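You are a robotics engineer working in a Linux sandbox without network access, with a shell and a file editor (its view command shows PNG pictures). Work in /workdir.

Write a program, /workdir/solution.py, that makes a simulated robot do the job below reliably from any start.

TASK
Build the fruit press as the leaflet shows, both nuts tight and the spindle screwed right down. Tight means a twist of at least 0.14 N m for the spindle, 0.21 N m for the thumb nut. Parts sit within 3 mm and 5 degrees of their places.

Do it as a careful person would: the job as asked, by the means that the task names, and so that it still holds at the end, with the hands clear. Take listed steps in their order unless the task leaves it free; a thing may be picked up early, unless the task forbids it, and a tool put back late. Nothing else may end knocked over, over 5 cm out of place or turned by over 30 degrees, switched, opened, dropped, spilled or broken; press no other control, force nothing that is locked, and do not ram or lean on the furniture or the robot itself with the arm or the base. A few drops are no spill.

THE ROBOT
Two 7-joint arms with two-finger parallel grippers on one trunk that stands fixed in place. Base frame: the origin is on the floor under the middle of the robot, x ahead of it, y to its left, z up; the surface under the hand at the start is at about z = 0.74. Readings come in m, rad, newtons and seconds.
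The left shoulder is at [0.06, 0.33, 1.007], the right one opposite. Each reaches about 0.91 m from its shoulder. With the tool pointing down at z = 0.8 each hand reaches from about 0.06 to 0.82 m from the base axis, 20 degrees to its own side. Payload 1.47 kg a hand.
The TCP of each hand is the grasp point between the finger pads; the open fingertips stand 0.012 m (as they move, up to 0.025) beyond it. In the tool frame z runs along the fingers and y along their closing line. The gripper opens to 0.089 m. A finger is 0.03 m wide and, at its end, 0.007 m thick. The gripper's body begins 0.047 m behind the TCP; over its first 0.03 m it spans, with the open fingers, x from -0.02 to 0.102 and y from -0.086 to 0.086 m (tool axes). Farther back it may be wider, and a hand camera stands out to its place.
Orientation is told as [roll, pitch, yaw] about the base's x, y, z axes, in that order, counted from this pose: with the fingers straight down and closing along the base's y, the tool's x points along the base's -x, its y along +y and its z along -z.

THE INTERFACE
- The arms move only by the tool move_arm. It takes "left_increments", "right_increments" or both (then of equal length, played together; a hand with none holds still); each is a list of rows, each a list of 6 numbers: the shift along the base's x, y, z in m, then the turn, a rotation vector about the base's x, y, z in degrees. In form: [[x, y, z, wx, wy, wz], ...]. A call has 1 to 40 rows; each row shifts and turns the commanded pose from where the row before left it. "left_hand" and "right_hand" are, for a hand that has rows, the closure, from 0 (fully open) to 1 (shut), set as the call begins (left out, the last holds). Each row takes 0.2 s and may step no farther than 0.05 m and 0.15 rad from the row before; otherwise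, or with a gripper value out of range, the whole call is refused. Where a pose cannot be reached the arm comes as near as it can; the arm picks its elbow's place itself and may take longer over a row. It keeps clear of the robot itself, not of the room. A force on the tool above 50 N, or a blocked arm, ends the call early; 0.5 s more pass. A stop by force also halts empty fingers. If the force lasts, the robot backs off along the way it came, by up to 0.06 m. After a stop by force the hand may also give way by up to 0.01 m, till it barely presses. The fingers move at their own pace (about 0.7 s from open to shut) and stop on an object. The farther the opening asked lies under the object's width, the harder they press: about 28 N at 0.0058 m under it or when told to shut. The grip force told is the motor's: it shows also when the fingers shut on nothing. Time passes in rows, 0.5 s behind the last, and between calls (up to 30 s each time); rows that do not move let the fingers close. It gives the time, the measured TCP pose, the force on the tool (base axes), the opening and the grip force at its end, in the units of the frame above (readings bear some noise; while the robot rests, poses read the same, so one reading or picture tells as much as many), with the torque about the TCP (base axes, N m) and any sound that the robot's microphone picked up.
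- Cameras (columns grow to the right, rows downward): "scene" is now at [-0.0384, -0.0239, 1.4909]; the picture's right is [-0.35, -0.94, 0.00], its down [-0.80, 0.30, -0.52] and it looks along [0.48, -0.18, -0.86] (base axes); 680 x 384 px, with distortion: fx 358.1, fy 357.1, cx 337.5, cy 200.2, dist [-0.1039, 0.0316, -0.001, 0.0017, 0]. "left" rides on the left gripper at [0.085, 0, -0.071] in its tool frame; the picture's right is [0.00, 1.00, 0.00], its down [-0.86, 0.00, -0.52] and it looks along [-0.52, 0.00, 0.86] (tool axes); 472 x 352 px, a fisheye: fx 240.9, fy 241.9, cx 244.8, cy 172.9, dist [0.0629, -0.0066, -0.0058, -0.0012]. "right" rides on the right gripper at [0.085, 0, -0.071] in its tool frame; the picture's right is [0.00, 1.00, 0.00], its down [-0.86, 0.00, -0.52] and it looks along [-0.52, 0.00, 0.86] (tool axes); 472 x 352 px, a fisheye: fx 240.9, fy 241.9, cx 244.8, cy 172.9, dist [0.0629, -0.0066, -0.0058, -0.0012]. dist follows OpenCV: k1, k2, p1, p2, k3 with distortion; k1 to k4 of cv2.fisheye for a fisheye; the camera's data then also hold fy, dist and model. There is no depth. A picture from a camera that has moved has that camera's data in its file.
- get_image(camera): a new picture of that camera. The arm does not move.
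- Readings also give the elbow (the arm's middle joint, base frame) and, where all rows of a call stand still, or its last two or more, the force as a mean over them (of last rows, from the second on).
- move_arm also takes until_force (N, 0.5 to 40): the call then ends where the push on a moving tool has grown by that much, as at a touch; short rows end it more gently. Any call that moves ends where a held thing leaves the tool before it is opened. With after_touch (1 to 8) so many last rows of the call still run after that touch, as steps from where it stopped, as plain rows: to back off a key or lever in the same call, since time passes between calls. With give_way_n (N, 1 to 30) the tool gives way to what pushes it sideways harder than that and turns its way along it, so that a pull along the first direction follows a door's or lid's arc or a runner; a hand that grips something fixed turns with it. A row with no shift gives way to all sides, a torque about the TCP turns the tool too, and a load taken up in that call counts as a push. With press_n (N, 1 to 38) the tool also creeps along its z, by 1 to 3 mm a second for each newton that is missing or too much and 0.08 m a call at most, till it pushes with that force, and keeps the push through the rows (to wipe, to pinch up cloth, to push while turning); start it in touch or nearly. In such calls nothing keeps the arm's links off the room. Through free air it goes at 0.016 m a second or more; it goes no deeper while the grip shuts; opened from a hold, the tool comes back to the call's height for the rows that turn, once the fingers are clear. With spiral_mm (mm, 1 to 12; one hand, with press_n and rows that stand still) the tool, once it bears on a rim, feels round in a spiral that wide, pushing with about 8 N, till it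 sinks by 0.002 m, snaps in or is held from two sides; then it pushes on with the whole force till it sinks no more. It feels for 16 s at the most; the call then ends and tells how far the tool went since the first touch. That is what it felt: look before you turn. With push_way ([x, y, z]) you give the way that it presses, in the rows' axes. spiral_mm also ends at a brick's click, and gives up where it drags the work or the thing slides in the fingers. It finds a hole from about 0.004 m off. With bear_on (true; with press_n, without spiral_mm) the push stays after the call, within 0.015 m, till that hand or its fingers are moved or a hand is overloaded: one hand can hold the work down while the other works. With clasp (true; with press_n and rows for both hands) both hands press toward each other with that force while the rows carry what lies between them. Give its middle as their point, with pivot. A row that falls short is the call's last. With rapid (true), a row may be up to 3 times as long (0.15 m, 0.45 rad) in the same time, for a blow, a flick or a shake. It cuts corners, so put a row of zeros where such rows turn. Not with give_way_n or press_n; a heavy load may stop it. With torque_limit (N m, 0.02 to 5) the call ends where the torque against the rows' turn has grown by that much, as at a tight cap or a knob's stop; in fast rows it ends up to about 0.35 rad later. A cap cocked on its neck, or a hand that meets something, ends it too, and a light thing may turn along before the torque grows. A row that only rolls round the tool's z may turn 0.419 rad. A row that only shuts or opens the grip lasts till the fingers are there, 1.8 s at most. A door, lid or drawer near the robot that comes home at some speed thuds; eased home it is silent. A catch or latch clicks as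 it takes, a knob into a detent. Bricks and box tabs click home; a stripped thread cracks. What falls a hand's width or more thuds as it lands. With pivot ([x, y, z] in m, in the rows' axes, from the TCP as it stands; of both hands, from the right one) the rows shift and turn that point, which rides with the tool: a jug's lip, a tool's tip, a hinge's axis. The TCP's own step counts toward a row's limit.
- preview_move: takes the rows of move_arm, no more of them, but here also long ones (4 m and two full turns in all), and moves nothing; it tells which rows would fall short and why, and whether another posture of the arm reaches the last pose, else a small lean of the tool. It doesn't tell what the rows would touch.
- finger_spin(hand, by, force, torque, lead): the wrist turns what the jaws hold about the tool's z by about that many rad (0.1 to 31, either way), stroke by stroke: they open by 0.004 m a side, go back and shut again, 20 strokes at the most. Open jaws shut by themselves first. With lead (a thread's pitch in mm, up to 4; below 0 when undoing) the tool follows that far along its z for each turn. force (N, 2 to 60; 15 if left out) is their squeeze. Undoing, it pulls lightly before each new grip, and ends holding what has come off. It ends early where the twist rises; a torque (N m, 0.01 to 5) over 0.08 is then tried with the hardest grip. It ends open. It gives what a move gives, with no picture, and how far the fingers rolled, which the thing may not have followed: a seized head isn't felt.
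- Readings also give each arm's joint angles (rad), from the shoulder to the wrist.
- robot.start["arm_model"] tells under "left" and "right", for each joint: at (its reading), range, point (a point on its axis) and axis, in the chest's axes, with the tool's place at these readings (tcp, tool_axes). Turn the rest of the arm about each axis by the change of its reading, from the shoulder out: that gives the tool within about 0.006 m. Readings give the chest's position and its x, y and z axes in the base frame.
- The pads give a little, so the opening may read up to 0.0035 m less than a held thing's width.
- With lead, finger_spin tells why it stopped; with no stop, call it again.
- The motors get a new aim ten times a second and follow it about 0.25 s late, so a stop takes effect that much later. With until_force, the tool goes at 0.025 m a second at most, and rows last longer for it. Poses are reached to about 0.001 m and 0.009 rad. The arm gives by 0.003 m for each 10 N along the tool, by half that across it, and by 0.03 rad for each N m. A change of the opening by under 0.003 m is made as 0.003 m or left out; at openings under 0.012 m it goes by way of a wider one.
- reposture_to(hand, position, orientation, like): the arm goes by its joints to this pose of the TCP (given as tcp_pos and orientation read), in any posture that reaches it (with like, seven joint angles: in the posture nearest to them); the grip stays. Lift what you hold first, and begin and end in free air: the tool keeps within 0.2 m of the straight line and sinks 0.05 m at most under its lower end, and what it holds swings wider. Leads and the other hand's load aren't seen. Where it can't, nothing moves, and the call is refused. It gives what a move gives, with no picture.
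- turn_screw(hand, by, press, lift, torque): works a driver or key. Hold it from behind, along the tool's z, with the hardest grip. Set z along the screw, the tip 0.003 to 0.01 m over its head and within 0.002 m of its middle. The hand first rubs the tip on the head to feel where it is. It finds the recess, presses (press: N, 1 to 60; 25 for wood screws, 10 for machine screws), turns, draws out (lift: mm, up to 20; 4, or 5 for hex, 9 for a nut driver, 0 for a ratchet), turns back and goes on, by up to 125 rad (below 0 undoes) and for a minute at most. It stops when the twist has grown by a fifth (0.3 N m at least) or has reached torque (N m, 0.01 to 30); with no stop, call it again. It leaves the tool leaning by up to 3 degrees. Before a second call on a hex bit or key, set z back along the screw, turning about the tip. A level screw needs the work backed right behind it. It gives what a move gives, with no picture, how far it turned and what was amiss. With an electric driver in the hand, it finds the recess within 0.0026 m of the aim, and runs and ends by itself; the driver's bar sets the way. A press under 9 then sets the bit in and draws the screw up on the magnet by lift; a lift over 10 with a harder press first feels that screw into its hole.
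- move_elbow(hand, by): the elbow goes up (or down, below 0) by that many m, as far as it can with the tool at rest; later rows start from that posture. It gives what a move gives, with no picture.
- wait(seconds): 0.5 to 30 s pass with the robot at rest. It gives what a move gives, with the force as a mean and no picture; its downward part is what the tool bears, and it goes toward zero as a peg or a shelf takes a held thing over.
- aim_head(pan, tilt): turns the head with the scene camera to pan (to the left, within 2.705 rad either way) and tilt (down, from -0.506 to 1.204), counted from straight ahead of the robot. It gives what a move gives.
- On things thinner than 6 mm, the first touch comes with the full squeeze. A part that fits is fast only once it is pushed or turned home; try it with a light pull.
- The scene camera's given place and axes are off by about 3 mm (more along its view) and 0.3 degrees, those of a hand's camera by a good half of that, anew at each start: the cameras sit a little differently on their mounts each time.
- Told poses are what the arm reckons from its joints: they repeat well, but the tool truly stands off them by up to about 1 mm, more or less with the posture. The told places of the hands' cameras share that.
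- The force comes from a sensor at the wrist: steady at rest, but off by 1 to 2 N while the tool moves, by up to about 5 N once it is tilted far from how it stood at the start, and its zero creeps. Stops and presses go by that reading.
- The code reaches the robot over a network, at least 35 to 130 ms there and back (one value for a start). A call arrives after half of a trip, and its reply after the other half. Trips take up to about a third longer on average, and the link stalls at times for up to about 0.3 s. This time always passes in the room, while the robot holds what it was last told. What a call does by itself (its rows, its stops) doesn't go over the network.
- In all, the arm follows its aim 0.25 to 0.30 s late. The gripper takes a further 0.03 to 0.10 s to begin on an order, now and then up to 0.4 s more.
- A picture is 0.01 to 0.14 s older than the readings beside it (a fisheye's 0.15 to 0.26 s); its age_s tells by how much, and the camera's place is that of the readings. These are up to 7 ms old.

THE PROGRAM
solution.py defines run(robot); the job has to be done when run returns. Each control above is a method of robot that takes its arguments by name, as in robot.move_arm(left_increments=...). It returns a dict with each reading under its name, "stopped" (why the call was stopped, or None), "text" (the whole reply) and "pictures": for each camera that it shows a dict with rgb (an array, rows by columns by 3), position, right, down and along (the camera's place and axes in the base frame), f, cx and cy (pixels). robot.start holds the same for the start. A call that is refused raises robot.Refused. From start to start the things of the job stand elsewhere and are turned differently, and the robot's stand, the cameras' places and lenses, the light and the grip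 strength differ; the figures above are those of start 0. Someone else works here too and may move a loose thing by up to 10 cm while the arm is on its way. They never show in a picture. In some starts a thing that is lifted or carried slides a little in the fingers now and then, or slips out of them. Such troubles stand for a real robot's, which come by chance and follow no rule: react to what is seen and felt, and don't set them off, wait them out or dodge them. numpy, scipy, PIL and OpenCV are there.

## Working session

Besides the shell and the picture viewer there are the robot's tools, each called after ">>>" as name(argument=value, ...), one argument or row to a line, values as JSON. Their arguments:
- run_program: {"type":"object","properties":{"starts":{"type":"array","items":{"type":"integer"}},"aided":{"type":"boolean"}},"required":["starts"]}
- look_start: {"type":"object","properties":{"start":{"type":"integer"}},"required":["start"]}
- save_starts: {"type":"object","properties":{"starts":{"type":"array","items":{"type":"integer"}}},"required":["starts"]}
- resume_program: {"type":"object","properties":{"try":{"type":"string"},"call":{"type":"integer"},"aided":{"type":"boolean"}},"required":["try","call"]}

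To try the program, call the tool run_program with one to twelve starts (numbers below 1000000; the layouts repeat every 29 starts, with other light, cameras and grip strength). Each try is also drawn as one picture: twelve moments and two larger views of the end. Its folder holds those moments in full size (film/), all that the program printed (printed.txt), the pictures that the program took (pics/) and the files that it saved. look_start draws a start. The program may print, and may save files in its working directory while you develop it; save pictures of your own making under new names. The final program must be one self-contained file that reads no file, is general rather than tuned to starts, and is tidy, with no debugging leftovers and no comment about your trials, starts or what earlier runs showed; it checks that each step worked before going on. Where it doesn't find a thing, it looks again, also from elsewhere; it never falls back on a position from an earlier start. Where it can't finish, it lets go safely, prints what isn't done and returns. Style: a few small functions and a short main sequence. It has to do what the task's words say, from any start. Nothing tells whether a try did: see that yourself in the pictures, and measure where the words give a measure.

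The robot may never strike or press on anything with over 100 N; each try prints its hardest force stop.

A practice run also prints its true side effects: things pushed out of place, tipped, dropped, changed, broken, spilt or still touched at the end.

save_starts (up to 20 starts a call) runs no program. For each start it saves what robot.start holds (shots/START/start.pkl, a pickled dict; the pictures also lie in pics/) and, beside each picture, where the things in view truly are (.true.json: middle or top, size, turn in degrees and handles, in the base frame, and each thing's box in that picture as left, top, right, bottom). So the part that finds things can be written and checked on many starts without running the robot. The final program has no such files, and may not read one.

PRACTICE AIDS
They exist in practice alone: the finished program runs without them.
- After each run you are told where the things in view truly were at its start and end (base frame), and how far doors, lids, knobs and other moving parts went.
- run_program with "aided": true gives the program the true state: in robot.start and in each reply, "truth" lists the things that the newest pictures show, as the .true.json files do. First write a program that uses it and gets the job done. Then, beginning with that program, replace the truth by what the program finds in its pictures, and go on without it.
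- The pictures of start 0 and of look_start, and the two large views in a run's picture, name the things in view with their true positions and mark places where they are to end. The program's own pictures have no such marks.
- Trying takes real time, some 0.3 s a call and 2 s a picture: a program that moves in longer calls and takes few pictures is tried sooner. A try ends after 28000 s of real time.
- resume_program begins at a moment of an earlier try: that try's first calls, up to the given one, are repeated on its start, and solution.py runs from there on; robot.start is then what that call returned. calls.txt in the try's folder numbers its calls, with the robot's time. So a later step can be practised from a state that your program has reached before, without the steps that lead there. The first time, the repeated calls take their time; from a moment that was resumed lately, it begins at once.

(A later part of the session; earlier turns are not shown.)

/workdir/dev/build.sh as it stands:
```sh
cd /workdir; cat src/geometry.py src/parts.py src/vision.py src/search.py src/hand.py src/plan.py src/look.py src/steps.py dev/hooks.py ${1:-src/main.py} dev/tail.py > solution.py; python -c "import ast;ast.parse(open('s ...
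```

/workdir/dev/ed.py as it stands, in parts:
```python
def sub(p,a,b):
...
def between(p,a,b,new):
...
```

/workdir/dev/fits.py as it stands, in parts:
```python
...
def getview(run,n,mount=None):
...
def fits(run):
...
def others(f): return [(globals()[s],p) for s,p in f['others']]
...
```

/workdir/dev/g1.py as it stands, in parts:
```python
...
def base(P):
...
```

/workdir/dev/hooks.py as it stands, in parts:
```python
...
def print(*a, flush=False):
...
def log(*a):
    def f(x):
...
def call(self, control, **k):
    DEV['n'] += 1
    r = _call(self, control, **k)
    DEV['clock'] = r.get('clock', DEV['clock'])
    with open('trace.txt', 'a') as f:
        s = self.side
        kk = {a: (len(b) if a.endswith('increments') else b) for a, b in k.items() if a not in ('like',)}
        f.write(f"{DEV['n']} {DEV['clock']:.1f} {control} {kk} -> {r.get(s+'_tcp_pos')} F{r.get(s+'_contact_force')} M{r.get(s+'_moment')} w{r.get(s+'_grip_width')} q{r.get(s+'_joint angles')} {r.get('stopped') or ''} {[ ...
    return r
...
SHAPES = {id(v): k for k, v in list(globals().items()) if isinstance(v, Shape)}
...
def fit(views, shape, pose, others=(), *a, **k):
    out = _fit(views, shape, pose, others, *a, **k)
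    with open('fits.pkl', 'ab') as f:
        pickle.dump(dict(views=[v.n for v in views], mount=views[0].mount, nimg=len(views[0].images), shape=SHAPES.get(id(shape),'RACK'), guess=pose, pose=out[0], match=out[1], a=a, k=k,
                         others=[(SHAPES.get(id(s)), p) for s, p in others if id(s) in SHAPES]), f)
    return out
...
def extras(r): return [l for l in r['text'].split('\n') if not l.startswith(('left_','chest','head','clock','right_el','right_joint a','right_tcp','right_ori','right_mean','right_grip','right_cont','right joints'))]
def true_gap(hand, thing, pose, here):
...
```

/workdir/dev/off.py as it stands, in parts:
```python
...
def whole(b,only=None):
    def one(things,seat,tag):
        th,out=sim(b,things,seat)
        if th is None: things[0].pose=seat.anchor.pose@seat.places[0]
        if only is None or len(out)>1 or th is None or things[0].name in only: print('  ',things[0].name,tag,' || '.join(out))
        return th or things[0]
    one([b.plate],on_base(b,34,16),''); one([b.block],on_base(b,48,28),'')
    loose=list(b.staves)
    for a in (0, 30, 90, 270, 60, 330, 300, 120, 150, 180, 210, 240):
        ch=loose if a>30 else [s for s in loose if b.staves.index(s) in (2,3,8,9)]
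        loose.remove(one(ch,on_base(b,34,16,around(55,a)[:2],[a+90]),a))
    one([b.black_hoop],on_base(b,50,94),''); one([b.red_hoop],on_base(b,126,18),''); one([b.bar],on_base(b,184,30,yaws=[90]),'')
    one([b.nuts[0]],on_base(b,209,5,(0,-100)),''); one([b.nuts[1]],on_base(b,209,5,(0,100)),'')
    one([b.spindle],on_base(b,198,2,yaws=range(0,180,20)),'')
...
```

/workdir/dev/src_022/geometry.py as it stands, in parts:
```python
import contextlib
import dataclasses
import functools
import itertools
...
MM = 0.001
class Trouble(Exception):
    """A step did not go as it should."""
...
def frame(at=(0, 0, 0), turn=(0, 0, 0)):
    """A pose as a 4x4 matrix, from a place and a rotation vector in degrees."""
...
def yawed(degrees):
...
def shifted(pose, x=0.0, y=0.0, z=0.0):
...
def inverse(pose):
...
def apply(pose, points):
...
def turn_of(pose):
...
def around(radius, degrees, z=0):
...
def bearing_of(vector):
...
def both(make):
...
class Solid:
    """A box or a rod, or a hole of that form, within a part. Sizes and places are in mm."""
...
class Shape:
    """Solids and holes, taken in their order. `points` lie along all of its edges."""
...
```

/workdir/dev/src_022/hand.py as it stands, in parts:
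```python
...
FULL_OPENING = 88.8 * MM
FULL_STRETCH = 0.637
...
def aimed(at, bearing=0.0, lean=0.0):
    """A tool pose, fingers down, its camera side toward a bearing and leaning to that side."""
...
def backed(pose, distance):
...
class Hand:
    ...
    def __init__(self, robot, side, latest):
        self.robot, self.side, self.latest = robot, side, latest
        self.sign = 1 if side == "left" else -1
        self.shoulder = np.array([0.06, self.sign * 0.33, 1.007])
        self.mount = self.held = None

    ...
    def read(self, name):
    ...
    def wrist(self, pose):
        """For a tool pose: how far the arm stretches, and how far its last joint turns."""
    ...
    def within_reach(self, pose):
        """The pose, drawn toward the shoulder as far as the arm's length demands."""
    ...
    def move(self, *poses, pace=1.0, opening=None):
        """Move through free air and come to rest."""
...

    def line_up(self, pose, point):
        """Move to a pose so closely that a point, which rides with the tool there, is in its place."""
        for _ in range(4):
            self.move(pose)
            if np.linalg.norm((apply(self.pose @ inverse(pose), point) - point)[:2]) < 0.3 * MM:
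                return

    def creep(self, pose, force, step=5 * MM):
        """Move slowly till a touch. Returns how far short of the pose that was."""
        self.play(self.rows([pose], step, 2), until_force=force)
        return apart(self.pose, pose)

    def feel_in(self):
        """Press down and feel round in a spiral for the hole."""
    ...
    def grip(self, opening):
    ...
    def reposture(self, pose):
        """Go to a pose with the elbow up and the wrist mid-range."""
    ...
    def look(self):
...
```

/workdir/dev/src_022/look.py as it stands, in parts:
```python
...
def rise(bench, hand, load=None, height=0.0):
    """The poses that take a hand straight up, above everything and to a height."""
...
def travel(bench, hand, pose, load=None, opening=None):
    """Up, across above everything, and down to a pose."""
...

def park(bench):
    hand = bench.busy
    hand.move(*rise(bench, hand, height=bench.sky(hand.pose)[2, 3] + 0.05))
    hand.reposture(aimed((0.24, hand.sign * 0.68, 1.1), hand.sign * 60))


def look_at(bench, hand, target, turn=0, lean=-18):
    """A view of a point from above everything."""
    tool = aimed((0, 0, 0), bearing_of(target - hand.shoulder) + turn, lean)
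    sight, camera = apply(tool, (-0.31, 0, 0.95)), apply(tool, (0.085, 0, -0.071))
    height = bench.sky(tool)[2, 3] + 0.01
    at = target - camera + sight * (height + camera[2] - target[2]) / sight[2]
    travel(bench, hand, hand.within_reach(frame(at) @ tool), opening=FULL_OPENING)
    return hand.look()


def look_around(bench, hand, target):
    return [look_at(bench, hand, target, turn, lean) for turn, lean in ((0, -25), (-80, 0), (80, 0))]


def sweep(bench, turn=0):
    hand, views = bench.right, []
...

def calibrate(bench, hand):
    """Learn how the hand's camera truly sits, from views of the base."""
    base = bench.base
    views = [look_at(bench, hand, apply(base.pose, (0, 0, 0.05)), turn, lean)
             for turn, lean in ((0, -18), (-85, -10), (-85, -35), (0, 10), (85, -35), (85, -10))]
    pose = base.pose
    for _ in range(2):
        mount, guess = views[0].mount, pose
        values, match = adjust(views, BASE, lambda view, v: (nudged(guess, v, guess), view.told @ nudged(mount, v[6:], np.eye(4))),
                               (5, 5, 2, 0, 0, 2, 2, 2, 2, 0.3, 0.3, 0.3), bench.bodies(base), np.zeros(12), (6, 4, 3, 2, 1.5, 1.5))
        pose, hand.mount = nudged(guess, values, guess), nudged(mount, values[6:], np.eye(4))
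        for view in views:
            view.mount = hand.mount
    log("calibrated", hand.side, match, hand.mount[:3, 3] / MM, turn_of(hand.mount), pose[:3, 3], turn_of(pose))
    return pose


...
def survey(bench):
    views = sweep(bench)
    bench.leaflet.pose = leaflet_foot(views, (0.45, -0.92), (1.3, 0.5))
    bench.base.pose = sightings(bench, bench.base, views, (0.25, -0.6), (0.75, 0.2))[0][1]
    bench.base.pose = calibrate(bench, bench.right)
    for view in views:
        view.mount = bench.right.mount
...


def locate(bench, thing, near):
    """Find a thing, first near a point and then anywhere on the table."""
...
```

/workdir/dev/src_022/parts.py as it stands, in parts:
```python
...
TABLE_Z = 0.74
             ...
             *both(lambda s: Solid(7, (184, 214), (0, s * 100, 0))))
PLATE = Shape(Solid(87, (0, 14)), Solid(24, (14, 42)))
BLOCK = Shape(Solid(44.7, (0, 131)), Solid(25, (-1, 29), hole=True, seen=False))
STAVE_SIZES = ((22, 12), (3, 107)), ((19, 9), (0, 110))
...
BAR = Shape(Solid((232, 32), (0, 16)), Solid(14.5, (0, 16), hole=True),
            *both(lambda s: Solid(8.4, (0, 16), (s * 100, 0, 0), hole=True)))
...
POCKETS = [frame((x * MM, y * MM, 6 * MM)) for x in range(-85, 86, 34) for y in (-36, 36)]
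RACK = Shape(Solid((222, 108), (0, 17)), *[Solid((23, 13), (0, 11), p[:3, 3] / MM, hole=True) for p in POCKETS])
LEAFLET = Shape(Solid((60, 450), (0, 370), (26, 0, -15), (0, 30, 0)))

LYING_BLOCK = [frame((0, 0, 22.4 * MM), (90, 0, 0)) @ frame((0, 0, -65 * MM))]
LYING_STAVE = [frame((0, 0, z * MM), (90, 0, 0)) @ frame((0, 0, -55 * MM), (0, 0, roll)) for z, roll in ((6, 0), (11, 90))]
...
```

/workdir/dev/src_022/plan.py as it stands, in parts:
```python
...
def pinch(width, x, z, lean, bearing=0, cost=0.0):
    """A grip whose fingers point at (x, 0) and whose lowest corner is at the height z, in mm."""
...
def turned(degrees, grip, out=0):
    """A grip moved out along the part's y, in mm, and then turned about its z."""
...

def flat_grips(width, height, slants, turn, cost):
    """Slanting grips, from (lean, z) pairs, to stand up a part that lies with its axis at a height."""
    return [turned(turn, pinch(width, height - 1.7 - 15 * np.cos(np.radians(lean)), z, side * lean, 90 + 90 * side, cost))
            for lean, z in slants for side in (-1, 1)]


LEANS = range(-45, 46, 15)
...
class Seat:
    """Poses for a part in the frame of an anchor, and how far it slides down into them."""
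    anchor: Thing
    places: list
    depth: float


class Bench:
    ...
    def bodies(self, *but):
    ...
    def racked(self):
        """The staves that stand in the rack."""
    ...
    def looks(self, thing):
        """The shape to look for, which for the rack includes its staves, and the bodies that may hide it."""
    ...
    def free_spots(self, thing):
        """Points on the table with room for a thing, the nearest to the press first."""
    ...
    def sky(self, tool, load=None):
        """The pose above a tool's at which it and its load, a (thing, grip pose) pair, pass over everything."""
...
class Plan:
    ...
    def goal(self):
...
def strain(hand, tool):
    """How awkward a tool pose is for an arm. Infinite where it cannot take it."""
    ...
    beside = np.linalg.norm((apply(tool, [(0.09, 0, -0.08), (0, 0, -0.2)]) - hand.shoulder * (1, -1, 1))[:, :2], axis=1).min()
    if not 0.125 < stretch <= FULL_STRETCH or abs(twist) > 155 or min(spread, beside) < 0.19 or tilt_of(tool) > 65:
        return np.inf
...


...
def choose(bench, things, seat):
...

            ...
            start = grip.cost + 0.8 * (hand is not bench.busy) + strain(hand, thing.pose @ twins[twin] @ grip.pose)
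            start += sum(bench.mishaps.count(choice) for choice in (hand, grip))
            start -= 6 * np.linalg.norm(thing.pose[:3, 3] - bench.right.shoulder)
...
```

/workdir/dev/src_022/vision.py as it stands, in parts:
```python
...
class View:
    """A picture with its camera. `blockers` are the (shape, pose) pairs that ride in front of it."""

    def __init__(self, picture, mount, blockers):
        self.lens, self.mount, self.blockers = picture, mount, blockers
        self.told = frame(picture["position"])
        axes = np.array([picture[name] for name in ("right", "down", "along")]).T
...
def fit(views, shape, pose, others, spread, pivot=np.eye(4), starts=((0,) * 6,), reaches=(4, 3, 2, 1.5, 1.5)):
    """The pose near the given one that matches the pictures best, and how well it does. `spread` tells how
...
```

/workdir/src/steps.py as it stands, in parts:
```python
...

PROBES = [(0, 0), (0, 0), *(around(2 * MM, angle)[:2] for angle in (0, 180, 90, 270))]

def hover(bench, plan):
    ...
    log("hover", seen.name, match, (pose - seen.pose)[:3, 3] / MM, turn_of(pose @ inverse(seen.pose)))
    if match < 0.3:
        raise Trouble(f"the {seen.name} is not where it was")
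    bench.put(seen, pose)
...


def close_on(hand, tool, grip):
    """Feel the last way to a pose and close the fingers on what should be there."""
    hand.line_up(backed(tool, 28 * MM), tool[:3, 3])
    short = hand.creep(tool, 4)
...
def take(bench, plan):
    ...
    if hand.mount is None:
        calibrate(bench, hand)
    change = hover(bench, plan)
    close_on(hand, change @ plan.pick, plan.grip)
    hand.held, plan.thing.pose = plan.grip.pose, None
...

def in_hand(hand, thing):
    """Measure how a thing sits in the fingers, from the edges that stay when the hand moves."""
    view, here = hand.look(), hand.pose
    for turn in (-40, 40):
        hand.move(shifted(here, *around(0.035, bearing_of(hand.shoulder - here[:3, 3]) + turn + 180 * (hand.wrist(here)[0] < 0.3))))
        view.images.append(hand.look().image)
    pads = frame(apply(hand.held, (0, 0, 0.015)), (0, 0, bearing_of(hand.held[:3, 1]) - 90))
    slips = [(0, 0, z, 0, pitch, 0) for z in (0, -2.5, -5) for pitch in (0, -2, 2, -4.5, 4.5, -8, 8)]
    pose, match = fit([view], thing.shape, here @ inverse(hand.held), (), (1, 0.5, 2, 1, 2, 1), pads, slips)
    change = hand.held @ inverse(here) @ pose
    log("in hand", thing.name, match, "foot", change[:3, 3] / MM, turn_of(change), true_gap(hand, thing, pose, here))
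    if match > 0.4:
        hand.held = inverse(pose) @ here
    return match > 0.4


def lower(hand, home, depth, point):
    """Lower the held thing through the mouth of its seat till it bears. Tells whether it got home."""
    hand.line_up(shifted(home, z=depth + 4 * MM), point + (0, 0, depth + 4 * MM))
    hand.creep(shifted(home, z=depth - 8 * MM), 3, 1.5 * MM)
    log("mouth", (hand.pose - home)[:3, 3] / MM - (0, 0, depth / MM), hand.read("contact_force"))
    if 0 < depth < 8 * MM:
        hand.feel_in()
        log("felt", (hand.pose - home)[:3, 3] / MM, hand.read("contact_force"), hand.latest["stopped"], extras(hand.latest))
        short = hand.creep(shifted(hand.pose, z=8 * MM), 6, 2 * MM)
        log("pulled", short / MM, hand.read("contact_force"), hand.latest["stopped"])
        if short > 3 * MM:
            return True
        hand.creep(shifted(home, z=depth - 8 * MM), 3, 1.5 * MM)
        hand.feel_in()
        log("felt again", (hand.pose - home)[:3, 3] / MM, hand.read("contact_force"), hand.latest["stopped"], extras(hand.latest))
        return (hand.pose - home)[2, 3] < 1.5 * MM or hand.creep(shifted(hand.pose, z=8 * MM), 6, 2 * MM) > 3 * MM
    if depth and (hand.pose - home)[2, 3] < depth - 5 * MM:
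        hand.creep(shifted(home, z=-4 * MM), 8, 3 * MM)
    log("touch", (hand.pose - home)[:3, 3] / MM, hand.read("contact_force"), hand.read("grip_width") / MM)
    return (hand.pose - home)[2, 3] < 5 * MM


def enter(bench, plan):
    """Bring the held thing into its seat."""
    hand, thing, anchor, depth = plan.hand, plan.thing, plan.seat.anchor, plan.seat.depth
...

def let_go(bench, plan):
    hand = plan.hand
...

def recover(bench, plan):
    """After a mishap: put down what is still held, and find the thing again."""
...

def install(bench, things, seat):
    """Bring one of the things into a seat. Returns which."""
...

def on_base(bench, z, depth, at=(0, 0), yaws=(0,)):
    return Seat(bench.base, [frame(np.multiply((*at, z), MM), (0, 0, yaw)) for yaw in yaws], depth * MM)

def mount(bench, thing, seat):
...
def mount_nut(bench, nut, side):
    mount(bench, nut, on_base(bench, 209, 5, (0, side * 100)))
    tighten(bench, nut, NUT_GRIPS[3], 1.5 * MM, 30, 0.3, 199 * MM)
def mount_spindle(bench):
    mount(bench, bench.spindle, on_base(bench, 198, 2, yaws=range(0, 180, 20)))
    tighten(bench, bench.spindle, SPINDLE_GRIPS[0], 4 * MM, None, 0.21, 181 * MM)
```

View /workdir/dev/a.png

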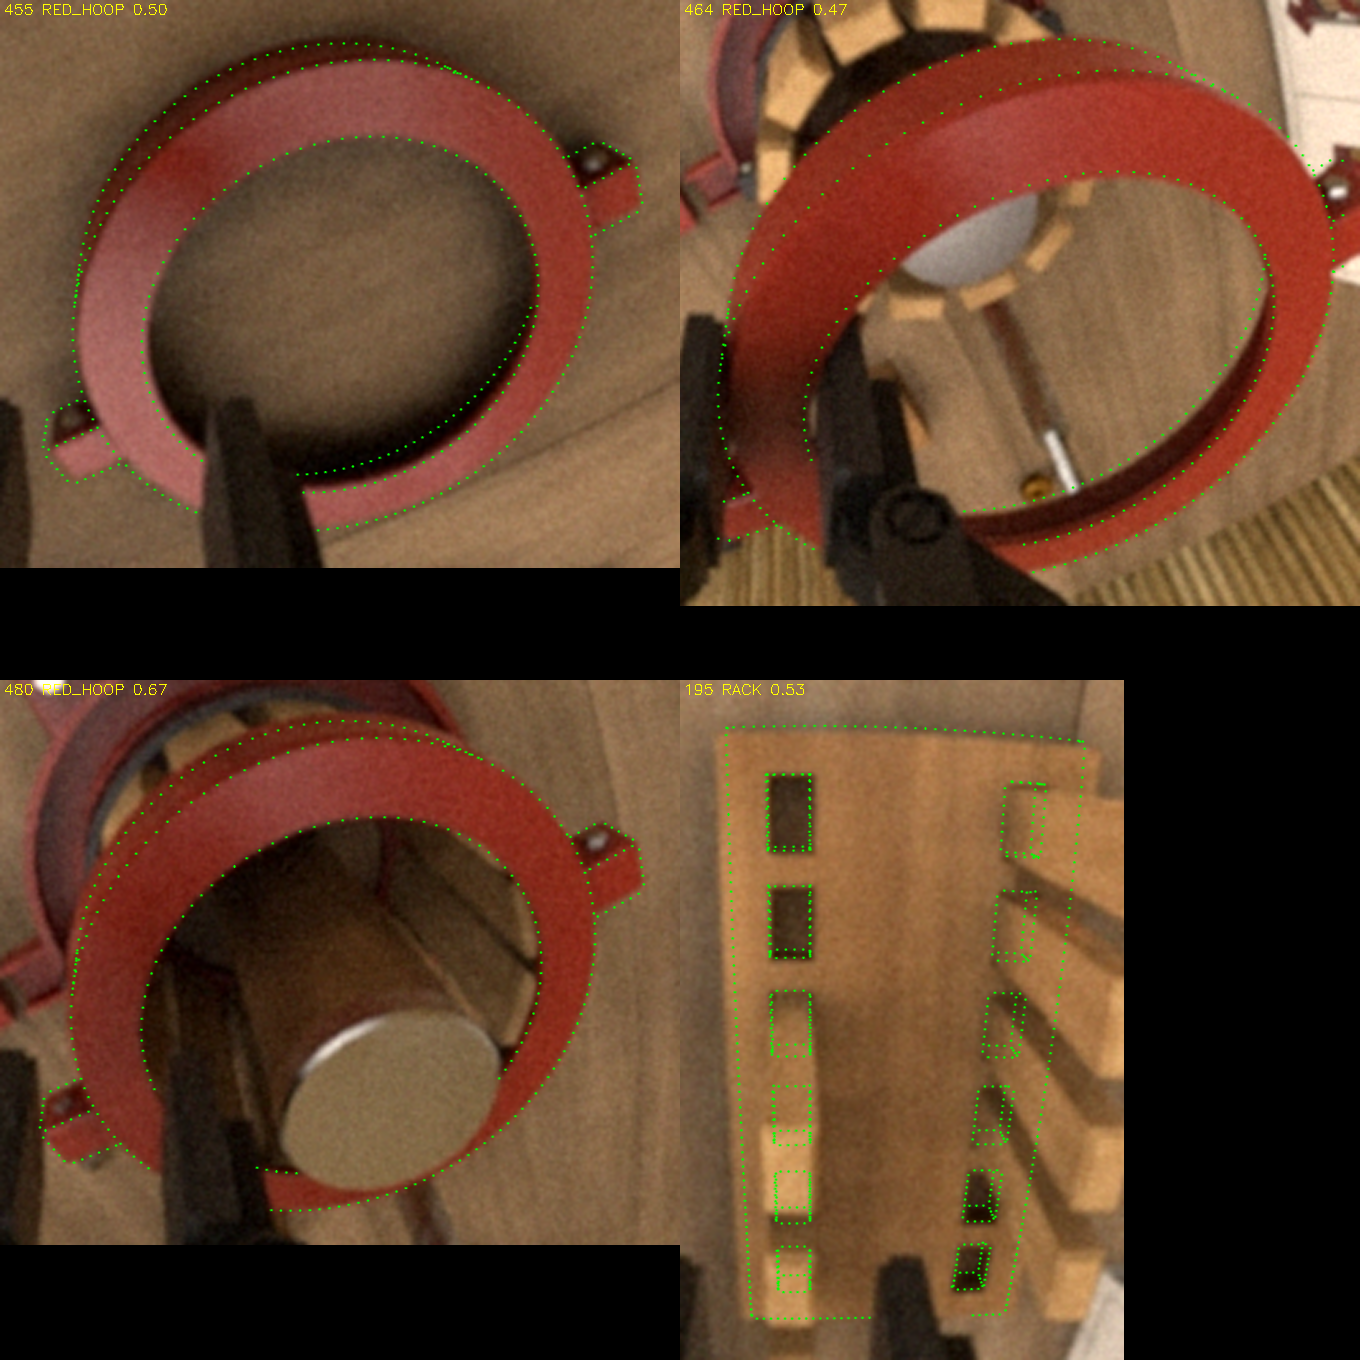

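```bash
cd /workdir; cat > dev/rk.py <<'E'
import sys; sys.argv=['x']; sys.path.insert(0,'/workdir/dev')
from fits import *
for run in ('023_start1','023_start2','023_start5'):
    F=[f for f in fits(run) if f['shape']=='RACK' and len(f['views'])==1][-4:]
    vs=[(getview(run,f['views'][0],f['mount']),f) for f in F]
    def sc(L,W,H):
        sh=Shape(Solid((L,W),(0,H)))
        return np.mean([fit([v],sh,f['pose'],(),(0.5,0.5,0,0,0,0.2),reaches=(2,1.5))[1] for v,f in vs])
    print(run,'W',[(W,round(sc(222,W,17),2)) for W in range(104,122,2)])
    print(run,'L',[(L,round(sc(L,114,17),2)) for L in range(214,232,2)])
E
python dev/rk.py | sed 's/np.float64//g'
```

```text
023_start1 W [(104, (0.33)), (106, (0.32)), (108, (0.32)), (110, (0.31)), (112, (0.5)), (114, (0.6)), (116, (0.73)), (118, (0.81)), (120, (0.56))]
023_start1 L [(214, (0.37)), (216, (0.35)), (218, (0.56)), (220, (0.58)), (222, (0.6)), (224, (0.6)), (226, (0.48)), (228, (0.43)), (230, (0.39))]
023_start2 W [(104, (0.33)), (106, (0.31)), (108, (0.3)), (110, (0.3)), (112, (0.52)), (114, (0.58)), (116, (0.69)), (118, (0.8)), (120, (0.57))]
023_start2 L [(214, (0.37)), (216, (0.37)), (218, (0.53)), (220, (0.56)), (222, (0.58)), (224, (0.57)), (226, (0.46)), (228, (0.4)), (230, (0.33))]
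023_start5 W [(104, (0.33)), (106, (0.33)), (108, (0.32)), (110, (0.32)), (112, (0.58)), (114, (0.56)), (116, (0.72)), (118, (0.89)), (120, (0.56))]
023_start5 L [(214, (0.31)), (216, (0.3)), (218, (0.52)), (220, (0.55)), (222, (0.56)), (224, (0.55)), (226, (0.46)), (228, (0.41)), (230, (0.34))]
```

```bash
cd /workdir; cat > dev/tune.py <<'E'
import sys; names=sys.argv[1:]; sys.argv=['x']; sys.path.insert(0,'/workdir/dev')
from fits import *
M={
'RACK':(lambda L,W,H: Shape(Solid((L,W),(0,H))),[222,118,17]),
'RED_HOOP':(lambda D,H,d,f,lx,ll,lw,l0,l1: Shape(*both(lambda s: Solid((ll,lw),(l0,l1),(s*lx,0,0))),Solid(D,(0,H)),Solid(126,(0,f+1),hole=True),Solid(d,(f,H),hole=True),Solid(d,(-30,50),hole=True,seen=False)),[132,21,100,17,74,20,14,2,18]),
'PLATE':(lambda D,H,d,h: Shape(Solid(D,(0,H)),Solid(d,(H,h))),[87,14,24,42]),
'BLOCK':(lambda D,H,d: Shape(Solid(D,(0,H))),[44.7,131,25]),
'SPINDLE':(lambda d,D,z0,z1,d2,z2,hd,hl,hz: Shape(Solid(d,(0,48)),Solid(D,(z0,z1)),Solid(d2,(z0,z2)),Solid(hd,(-hl,hl),(0,0,hz),(0,90,0))),[13.2,24.3,47.5,66,20.5,68,13.6,45,57.5]),
}
for name in names:
    make,p=M[name]; data=[]
    for run in ('023_start1','023_start2','023_start5','022_start3','022_start4','022_start7','022_start8'):
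        F=[f for f in fits(run) if f['shape']==name and len(f['views'])==1 and f['match']>0.45]
        if name=='RACK': F=F[-1:] if run[:3]=='023' else []
        data+=[(getview(run,f['views'][0],f['mount']),f) for f in (F if name=='RED_HOOP' else F[::max(1,len(F)//2)][:3])]
    data=data[:14]
    def sc(p): 
        sh=make(*p); return np.mean([fit([v],sh,f['pose'],others(f) if name!='RACK' else (),(1,1,1,.5,.5,.5),reaches=(2,1.5))[1] for v,f in data])
    best=sc(p); print(name,len(data),'start',round(best,3),flush=True)
    for step in (1,0.5):
        for i in range(len(p)):
            for s in (step,-step):
                while True:
                    q=list(p); q[i]+=s; v=sc(q)
                    if v>best+0.004: best,p=v,q
                    else: break
    print(name,p,round(best,3),flush=True)
E
(OMP_NUM_THREADS=1 timeout 550 python dev/tune.py RACK PLATE BLOCK RED_HOOP & OMP_NUM_THREADS=1 timeout 550 python dev/tune.py SPINDLE; wait)
```

```text
RACK 3 start 0.86
RACK [224, 118, 17] 0.876
SPINDLE 14 start 0.678
PLATE 14 start 0.595
PLATE [87.5, 15, 23.5, 42] 0.634
BLOCK 14 start 0.848
BLOCK [43.7, 131, 25] 0.879
RED_HOOP 12 start 0.712
SPINDLE [13.2, 24.3, 47.5, 66, 20.5, 68, 13.6, 45, 57.0] 0.684
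RED_HOOP [131.5, 21, 100, 17, 74, 19, 13, 2, 18] 0.739
```

```bash
cd /workdir; python - <<'E'
import sys; sys.path.insert(0,'dev')
from ed import *
sub('parts.py','Solid((222, 108), (0, 17))','Solid((223, 118), (0, 17))')
sub('parts.py','Solid(87, (0, 14)), Solid(24, (14, 42))','Solid(87.5, (0, 14.5)), Solid(24, (14, 42))')
sub('parts.py','Solid(44.7, (0, 131))','Solid(44, (0, 131))')
sub('parts.py','22.4 * MM','22 * MM')
# hand
sub('hand.py','self.mount = self.held = None','self.mount = self.base = self.held = None')
between('hand.py','    def line_up(','    def creep(','''    def line_up(self, pose, points):
        """Move to a pose so closely that points, which ride with the tool there, are in their places."""
        for _ in range(4):
            self.move(pose)
            if np.abs(apply(self.pose @ inverse(pose), points) - points)[..., :2].max() < 0.3 * MM:
                return

''')
# plan
between('plan.py','def flat_grips(','LEANS =','''def flat_grips(width, height, slants, turn, cost):
    """Slanting grips, from (lean, z) pairs, to stand up a part that lies with its axis at a height."""
    return [turned(turn, pinch(width, height - 1.7 - 15 * np.cos(np.radians(lean)), z, -lean, 0, cost)) for lean, z in slants]


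''')
sub('plan.py','abs(twist) > 155 or min(spread, beside) < 0.19 or','abs(twist) > 155 or spread < 0.19 or beside < 0.225 or')
sub('plan.py','start += sum(bench.mishaps.count(choice) for choice in (hand, grip))','start += 0.6 * sum(bench.mishaps.count(choice) for choice in (hand, grip))')
sub('plan.py','''    places: list
    depth: float
''','''    places: list
    depth: float
    threaded: bool = False
''')
# look
between('look.py','def park(','def look_around(','''def park(bench):
    hand = bench.busy
    with contextlib.suppress(Trouble):
        hand.move(*rise(bench, hand, height=bench.sky(hand.pose)[2, 3] + 0.05))
    hand.reposture(aimed((0.24, hand.sign * 0.68, 1.1), hand.sign * 60))


def look_at(bench, hand, target, turn=0, lean=-18):
    """A view of a point from above everything, turned and leaning as far as the arm allows."""
    for share in (1, 0.7, 0.4, 0):
        tool = aimed((0, 0, 0), bearing_of(target - hand.shoulder) + share * turn, share * lean)
        sight, camera = apply(tool, (-0.31, 0, 0.95)), apply(tool, (0.085, 0, -0.071))
        height = bench.sky(tool)[2, 3] + 0.01
        pose = hand.within_reach(frame(target - camera + sight * (height + camera[2] - target[2]) / sight[2]) @ tool)
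        if strain(hand, pose) < np.inf:
            travel(bench, hand, pose, opening=FULL_OPENING)
            break
    return hand.look()


''')
sub('plan.py','if not 0.125 < stretch <= FULL_STRETCH or','if not 0.125 < stretch < FULL_STRETCH + 0.5 * MM or')
sub('look.py','''    log("calibrated", hand.side, match, hand.mount[:3, 3] / MM, turn_of(hand.mount), pose[:3, 3], turn_of(pose))
    return pose
''','''    log("calibrated", hand.side, match, hand.mount[:3, 3] / MM, turn_of(hand.mount), pose[:3, 3], turn_of(pose))
    base.pose = hand.base = pose
''')
sub('look.py','"""Learn how the hand\'s camera truly sits, from views of the base."""','"""Learn how the hand\'s camera truly sits, and where the base stands as this arm reckons it."""')
sub('look.py','bench.base.pose = calibrate(bench, bench.right)','calibrate(bench, bench.right)')
sub('look.py','(5, 5, 2, 0, 0, 2, 2, 2, 2, 0.3, 0.3, 0.3)','(5, 5, 0.7, 0, 0, 2, 2, 2, 3, 0.3, 0.3, 0.3)')
sub('look.py','    pose = base.pose\n','    pose = shifted(base.pose, z=TABLE_Z - base.pose[2, 3])\n')
sub('look.py','''def calibrate(bench, hand):''','''def calibrate(bench, hand):''')
# steps
sub('steps.py','PROBES = [(0, 0), (0, 0), *(around(2 * MM, angle)[:2] for angle in (0, 180, 90, 270))]','PROBES = [(0, 0), (0, 0), *(around(1.5 * MM, angle)[:2] for angle in (0, 180, 90, 270))]')
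sub('steps.py','    if match < 0.3:\n        raise Trouble(f"the {seen.name}','    if match < (0.33 if bench.mishaps else 0.45):\n        raise Trouble(f"the {seen.name}')
sub('steps.py','''        calibrate(bench, hand)
    change''','''        calibrate(bench, hand)
    bench.base.pose = hand.base
    change''')
between('steps.py','def in_hand(','def let_go(','''def in_hand(hand, thing):
    """Measure how a thing sits in the fingers, from the edges that stay when the hand moves.
    Returns the views taken, or none if they do not show it."""
    views, here = [hand.look()], hand.pose
    for turn in (-40, 40):
        hand.move(shifted(here, *around(0.035, bearing_of(hand.shoulder - here[:3, 3]) + turn + 180 * (hand.wrist(here)[0] < 0.3))))
        views.append(hand.look())
    overlay = copy.copy(views[0])
    overlay.images = [view.image for view in views]
    pads = frame(apply(hand.held, (0, 0, 0.015)), (0, 0, bearing_of(hand.held[:3, 1]) - 90))
    slips = [(0, 0, z, 0, pitch, 0) for z in (0, -2.5, -5) for pitch in (0, -2, 2, -4.5, 4.5, -8, 8)]
    pose, match = fit([overlay], thing.shape, here @ inverse(hand.held), (), (1, 0.5, 2, 1, 2, 1), pads, slips)
    change = hand.held @ inverse(here) @ pose
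    log("in hand", thing.name, match, "foot", change[:3, 3] / MM, turn_of(change), true_gap(hand, thing, pose, here))
    if match < 0.42:
        return []
    hand.held = inverse(pose) @ here
    return views


def lower(hand, thing, place, seat):
    """Lower the held thing through the mouth of its seat till it bears. Tells whether it got home."""
    home, depth = place @ hand.held, seat.depth
    corners = apply(shifted(place, z=depth + 4 * MM), np.multiply([thing.shape.low, thing.shape.high], (1, 1, 0)))
    hand.line_up(shifted(home, z=depth + 4 * MM), corners)
    hand.creep(shifted(home, z=depth - 8 * MM), 3, 1.5 * MM)
    log("mouth", (hand.pose - home)[:3, 3] / MM - (0, 0, depth / MM), turn_of(hand.pose @ inverse(home)), hand.read("contact_force"))
    if seat.threaded or thing.shape is BAR and (hand.pose - home)[2, 3] > depth - 5 * MM:
        hand.feel_in()
        log("felt", (hand.pose - home)[:3, 3] / MM, hand.read("contact_force"), hand.latest["stopped"], extras(hand.latest))
    if seat.threaded:
        short = hand.creep(shifted(hand.pose, z=8 * MM), 6, 2 * MM)
        log("pulled", short / MM, hand.read("contact_force"), hand.latest["stopped"])
        return short > 3 * MM
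    if depth and (hand.pose - home)[2, 3] < depth - 5 * MM:
        hand.creep(shifted(hand.pose, z=(home - hand.pose)[2, 3] - 4 * MM), 8, 3 * MM)
    log("touch", (hand.pose - home)[:3, 3] / MM, hand.read("contact_force"), hand.read("grip_width") / MM)
    return (hand.pose - home)[2, 3] < 5 * MM


def enter(bench, plan):
    """Bring the held thing into its seat."""
    hand, thing, anchor = plan.hand, plan.thing, plan.seat.anchor
    for probe in PROBES:
        travel(bench, hand, bench.sky(plan.goal @ hand.held, (thing, hand.held)), (thing, hand.held))
        if not (views := in_hand(hand, thing)):
            continue
        above, place = shifted(plan.goal @ hand.held, z=plan.seat.depth + 9 * MM), plan.goal
        travel(bench, hand, shifted(above, z=15 * MM), (thing, hand.held))
        if hand.creep(above, 4) > 4 * MM:
            continue
        if anchor is not bench.table:
            views.append(hand.look())
            for view in views:
                view.blockers.append((thing.shape, view.tool @ inverse(hand.held)))
            shape, others = bench.looks(anchor)
            seen, match = fit(views, shape, anchor.pose, others, (1, 1, 0.5, 0, 0, 0.1))
            log("anchor", match, (seen - anchor.pose)[:3, 3] / MM, turn_of(seen @ inverse(anchor.pose)))
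            place = seen @ plan.place @ frame((*probe, 0))
        if lower(hand, thing, place, plan.seat):
            return
    raise Trouble(f"the {thing.name} does not go in")


''')
sub('steps.py','hand.line_up(backed(tool, 28 * MM), tool[:3, 3])','hand.line_up(backed(tool, 28 * MM), tool[:3, 3])')
between('steps.py','def recover(','def install(','''def lies_at(bench, thing, pose):
    """Look for a thing at a pose, or somewhat higher or lower, and note it if it is there."""
    views = look_around(bench, bench.right, (pose @ thing.middle)[:3, 3])
    found, match = fit(views, thing.shape, pose, bench.bodies(thing), (1.5, 1.5, 3, 1, 1, 2), thing.middle,
                       [(0, 0, z, 0, 0, 0) for z in sorted(range(-20, 21, 4), key=abs)])
    log("lies at", thing.name, match, (found - pose)[:3, 3] / MM, turn_of(found @ inverse(pose)))
    if match > 0.5:
        thing.pose = found
    return match > 0.5


def recover(bench, plan):
    """After a mishap: put down what is still held, and find the thing again."""
    hand, thing = plan.hand, plan.thing
    if hand.held is not None and hand.read("grip_width") > plan.grip.width / 2:
        spot = frame(bench.free_spots(thing)[0]) @ yawed(bearing_of(plan.goal[:3, 0])) @ hand.held
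        travel(bench, hand, bench.sky(spot, (thing, hand.held)), (thing, hand.held))
        hand.creep(shifted(spot, z=-3 * MM), 6)
        let_go(bench, plan)
    hand.held = None
    if thing in bench.racked():
        return locate(bench, bench.rack, bench.rack.pose[:3, 3])
    near = hand.pose[:3, 3] * (1, 1, 0) + (0, 0, TABLE_Z) if thing.pose is None else thing.pose[:3, 3]
    thing.pose = None
    for pose in (plan.goal, plan.pick @ inverse(plan.grip.pose)):
        if np.linalg.norm((pose[:3, 3] - near)[:2]) < 0.03 + thing.shape.radius and lies_at(bench, thing, pose):
            return None
    return locate(bench, thing, near)


''')
sub('steps.py','''def on_base(bench, z, depth, at=(0, 0), yaws=(0,)):
    return Seat(bench.base, [frame(np.multiply((*at, z), MM), (0, 0, yaw)) for yaw in yaws], depth * MM)''','''def on_base(bench, z, depth, at=(0, 0), yaws=(0,), threaded=False):
    return Seat(bench.base, [frame(np.multiply((*at, z), MM), (0, 0, yaw)) for yaw in yaws], depth * MM, threaded)''')
sub('steps.py','on_base(bench, 209, 5, (0, side * 100))','on_base(bench, 208, 6, (0, side * 100), threaded=True)')
sub('steps.py','yaws=range(0, 180, 20)))','yaws=range(0, 180, 20), threaded=True))')
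sub('geometry.py','import contextlib\n','import contextlib\nimport copy\n')
sub('vision.py','''    """A picture with its camera. `blockers` are the (shape, pose) pairs that ride in front of it."""

    def __init__(self, picture, mount, blockers):
        self.lens, self.mount, self.blockers = picture, mount, blockers
''','''    """A picture with its camera. `blockers` are the (shape, pose) pairs that ride in front of it."""

    def __init__(self, picture, mount, blockers):
        self.lens, self.mount, self.blockers, self.tool = picture, mount, blockers, blockers[0][1]
''')
sub('dev/hooks.py'.replace('dev/','/workdir/dev/'),"F{r.get(s+'_contact_force')}","O{r.get(s+'_orientation')} F{r.get(s+'_contact_force')}")
sub('/workdir/dev/hooks.py',"others=[(SHAPES.get(id(s)), p) for s, p in others if id(s) in SHAPES])","others=[(SHAPES.get(id(s)), p) for s, p in others if id(s) in SHAPES])")
E
sed -i 's/on_base(b,209,5,/on_base(b,208,6,/g' dev/off.py; sh dev/build.sh; cd /tmp; (OMP_NUM_THREADS=1 python /workdir/dev/off.py spindle,crossbar 019_start0 022_start1 023_start2 022_start3 022_start4 > /tmp/o1 & OMP_NUM_THREADS=1 python /workdir/dev/off.py spindle,crossbar 022_start5 023_start6 022_start7 022_start8 > /tmp/o2; wait); cut -c1-260 /tmp/o1 /tmp/o2
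```

```text
019_start0
   crossbar  r x0 z3 lean15 c0.1 tw50/58 st0.24 w32 0.1s
   spindle  r x0 z11 lean-64 c3.0 tw-4/-82 st0.21 w14 1.0s
022_start1
   crossbar  r x-50 z3 lean0 c1.7 tw35/73 st0.15 w32 3.2s
   spindle  r x-33 z58 lean0 c6.0 tw4/54 st0.18 w14 ->table [ 0.48 -0.42] 3.7s || r x0 z11 lean-64 c3.0 tw136/-79 st0.25 w14 0.8s
023_start2
   crossbar  r x0 z3 lean0 c0.0 tw39/63 st0.32 w32 0.1s
   spindle  r x33 z58 lean0 c5.0 tw-80/-5 st0.24 w14 ->table [ 0.62 -0.31] 4.3s || r x0 z11 lean-64 c3.0 tw73/71 st0.47 w14 1.0s
022_start3
   stave 240 l x4 z87 lean0 c0.7 tw-83/-75 st0.55 w12 ->rack [0.55 0.05] 8.0s || r x0 z99 lean0 c1.7 tw37/-45 st0.55 w12 4.3s
   crossbar  r x50 z3 lean30 c2.1 tw44/64 st0.45 w32 8.1s
   spindle  r x0 z47 lean0 c0.0 tw76/1 st0.24 w24 0.1s
022_start4
   crossbar  r x0 z3 lean15 c0.1 tw59/78 st0.13 w32 0.7s
   spindle  r x0 z47 lean0 c0.0 tw44/-10 st0.25 w24 0.2s
022_start5
   crossbar  r x50 z3 lean0 c1.7 tw77/57 st0.27 w32 3.3s
   spindle  r x-33 z58 lean0 c5.0 tw-2/53 st0.15 w14 ->table [ 0.53 -0.37] 5.5s || r x0 z11 lean-64 c3.0 tw127/71 st0.30 w14 1.0s
023_start6
   crossbar  r x0 z3 lean15 c0.1 tw49/78 st0.46 w32 0.3s
   spindle  r x-33 z58 lean0 c5.0 tw123/26 st0.23 w14 ->table [ 0.48 -0.54] 2.2s || r x0 z11 lean-64 c3.0 tw99/-83 st0.33 w14 0.9s
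022_start7
   crossbar  r x25 z3 lean15 c0.9 tw53/55 st0.29 w32 1.3s
   spindle  r x-0 z8 lean-55 c2.5 tw8/77 st0.42 w14 0.5s
022_start8
   stave 240 r x-3 z86 lean15 c0.9 tw-133/43 st0.60 w12 ->rack [ 0.57 -0.03] 3.6s || r x0 z99 lean0 c1.7 tw45/-45 st0.53 w12 1.8s
   crossbar  r x0 z3 lean15 c0.1 tw73/69 st0.32 w32 1.0s
   spindle  r x-0 z8 lean-55 c2.5 tw-108/-50 st0.30 w14 0.6s
```

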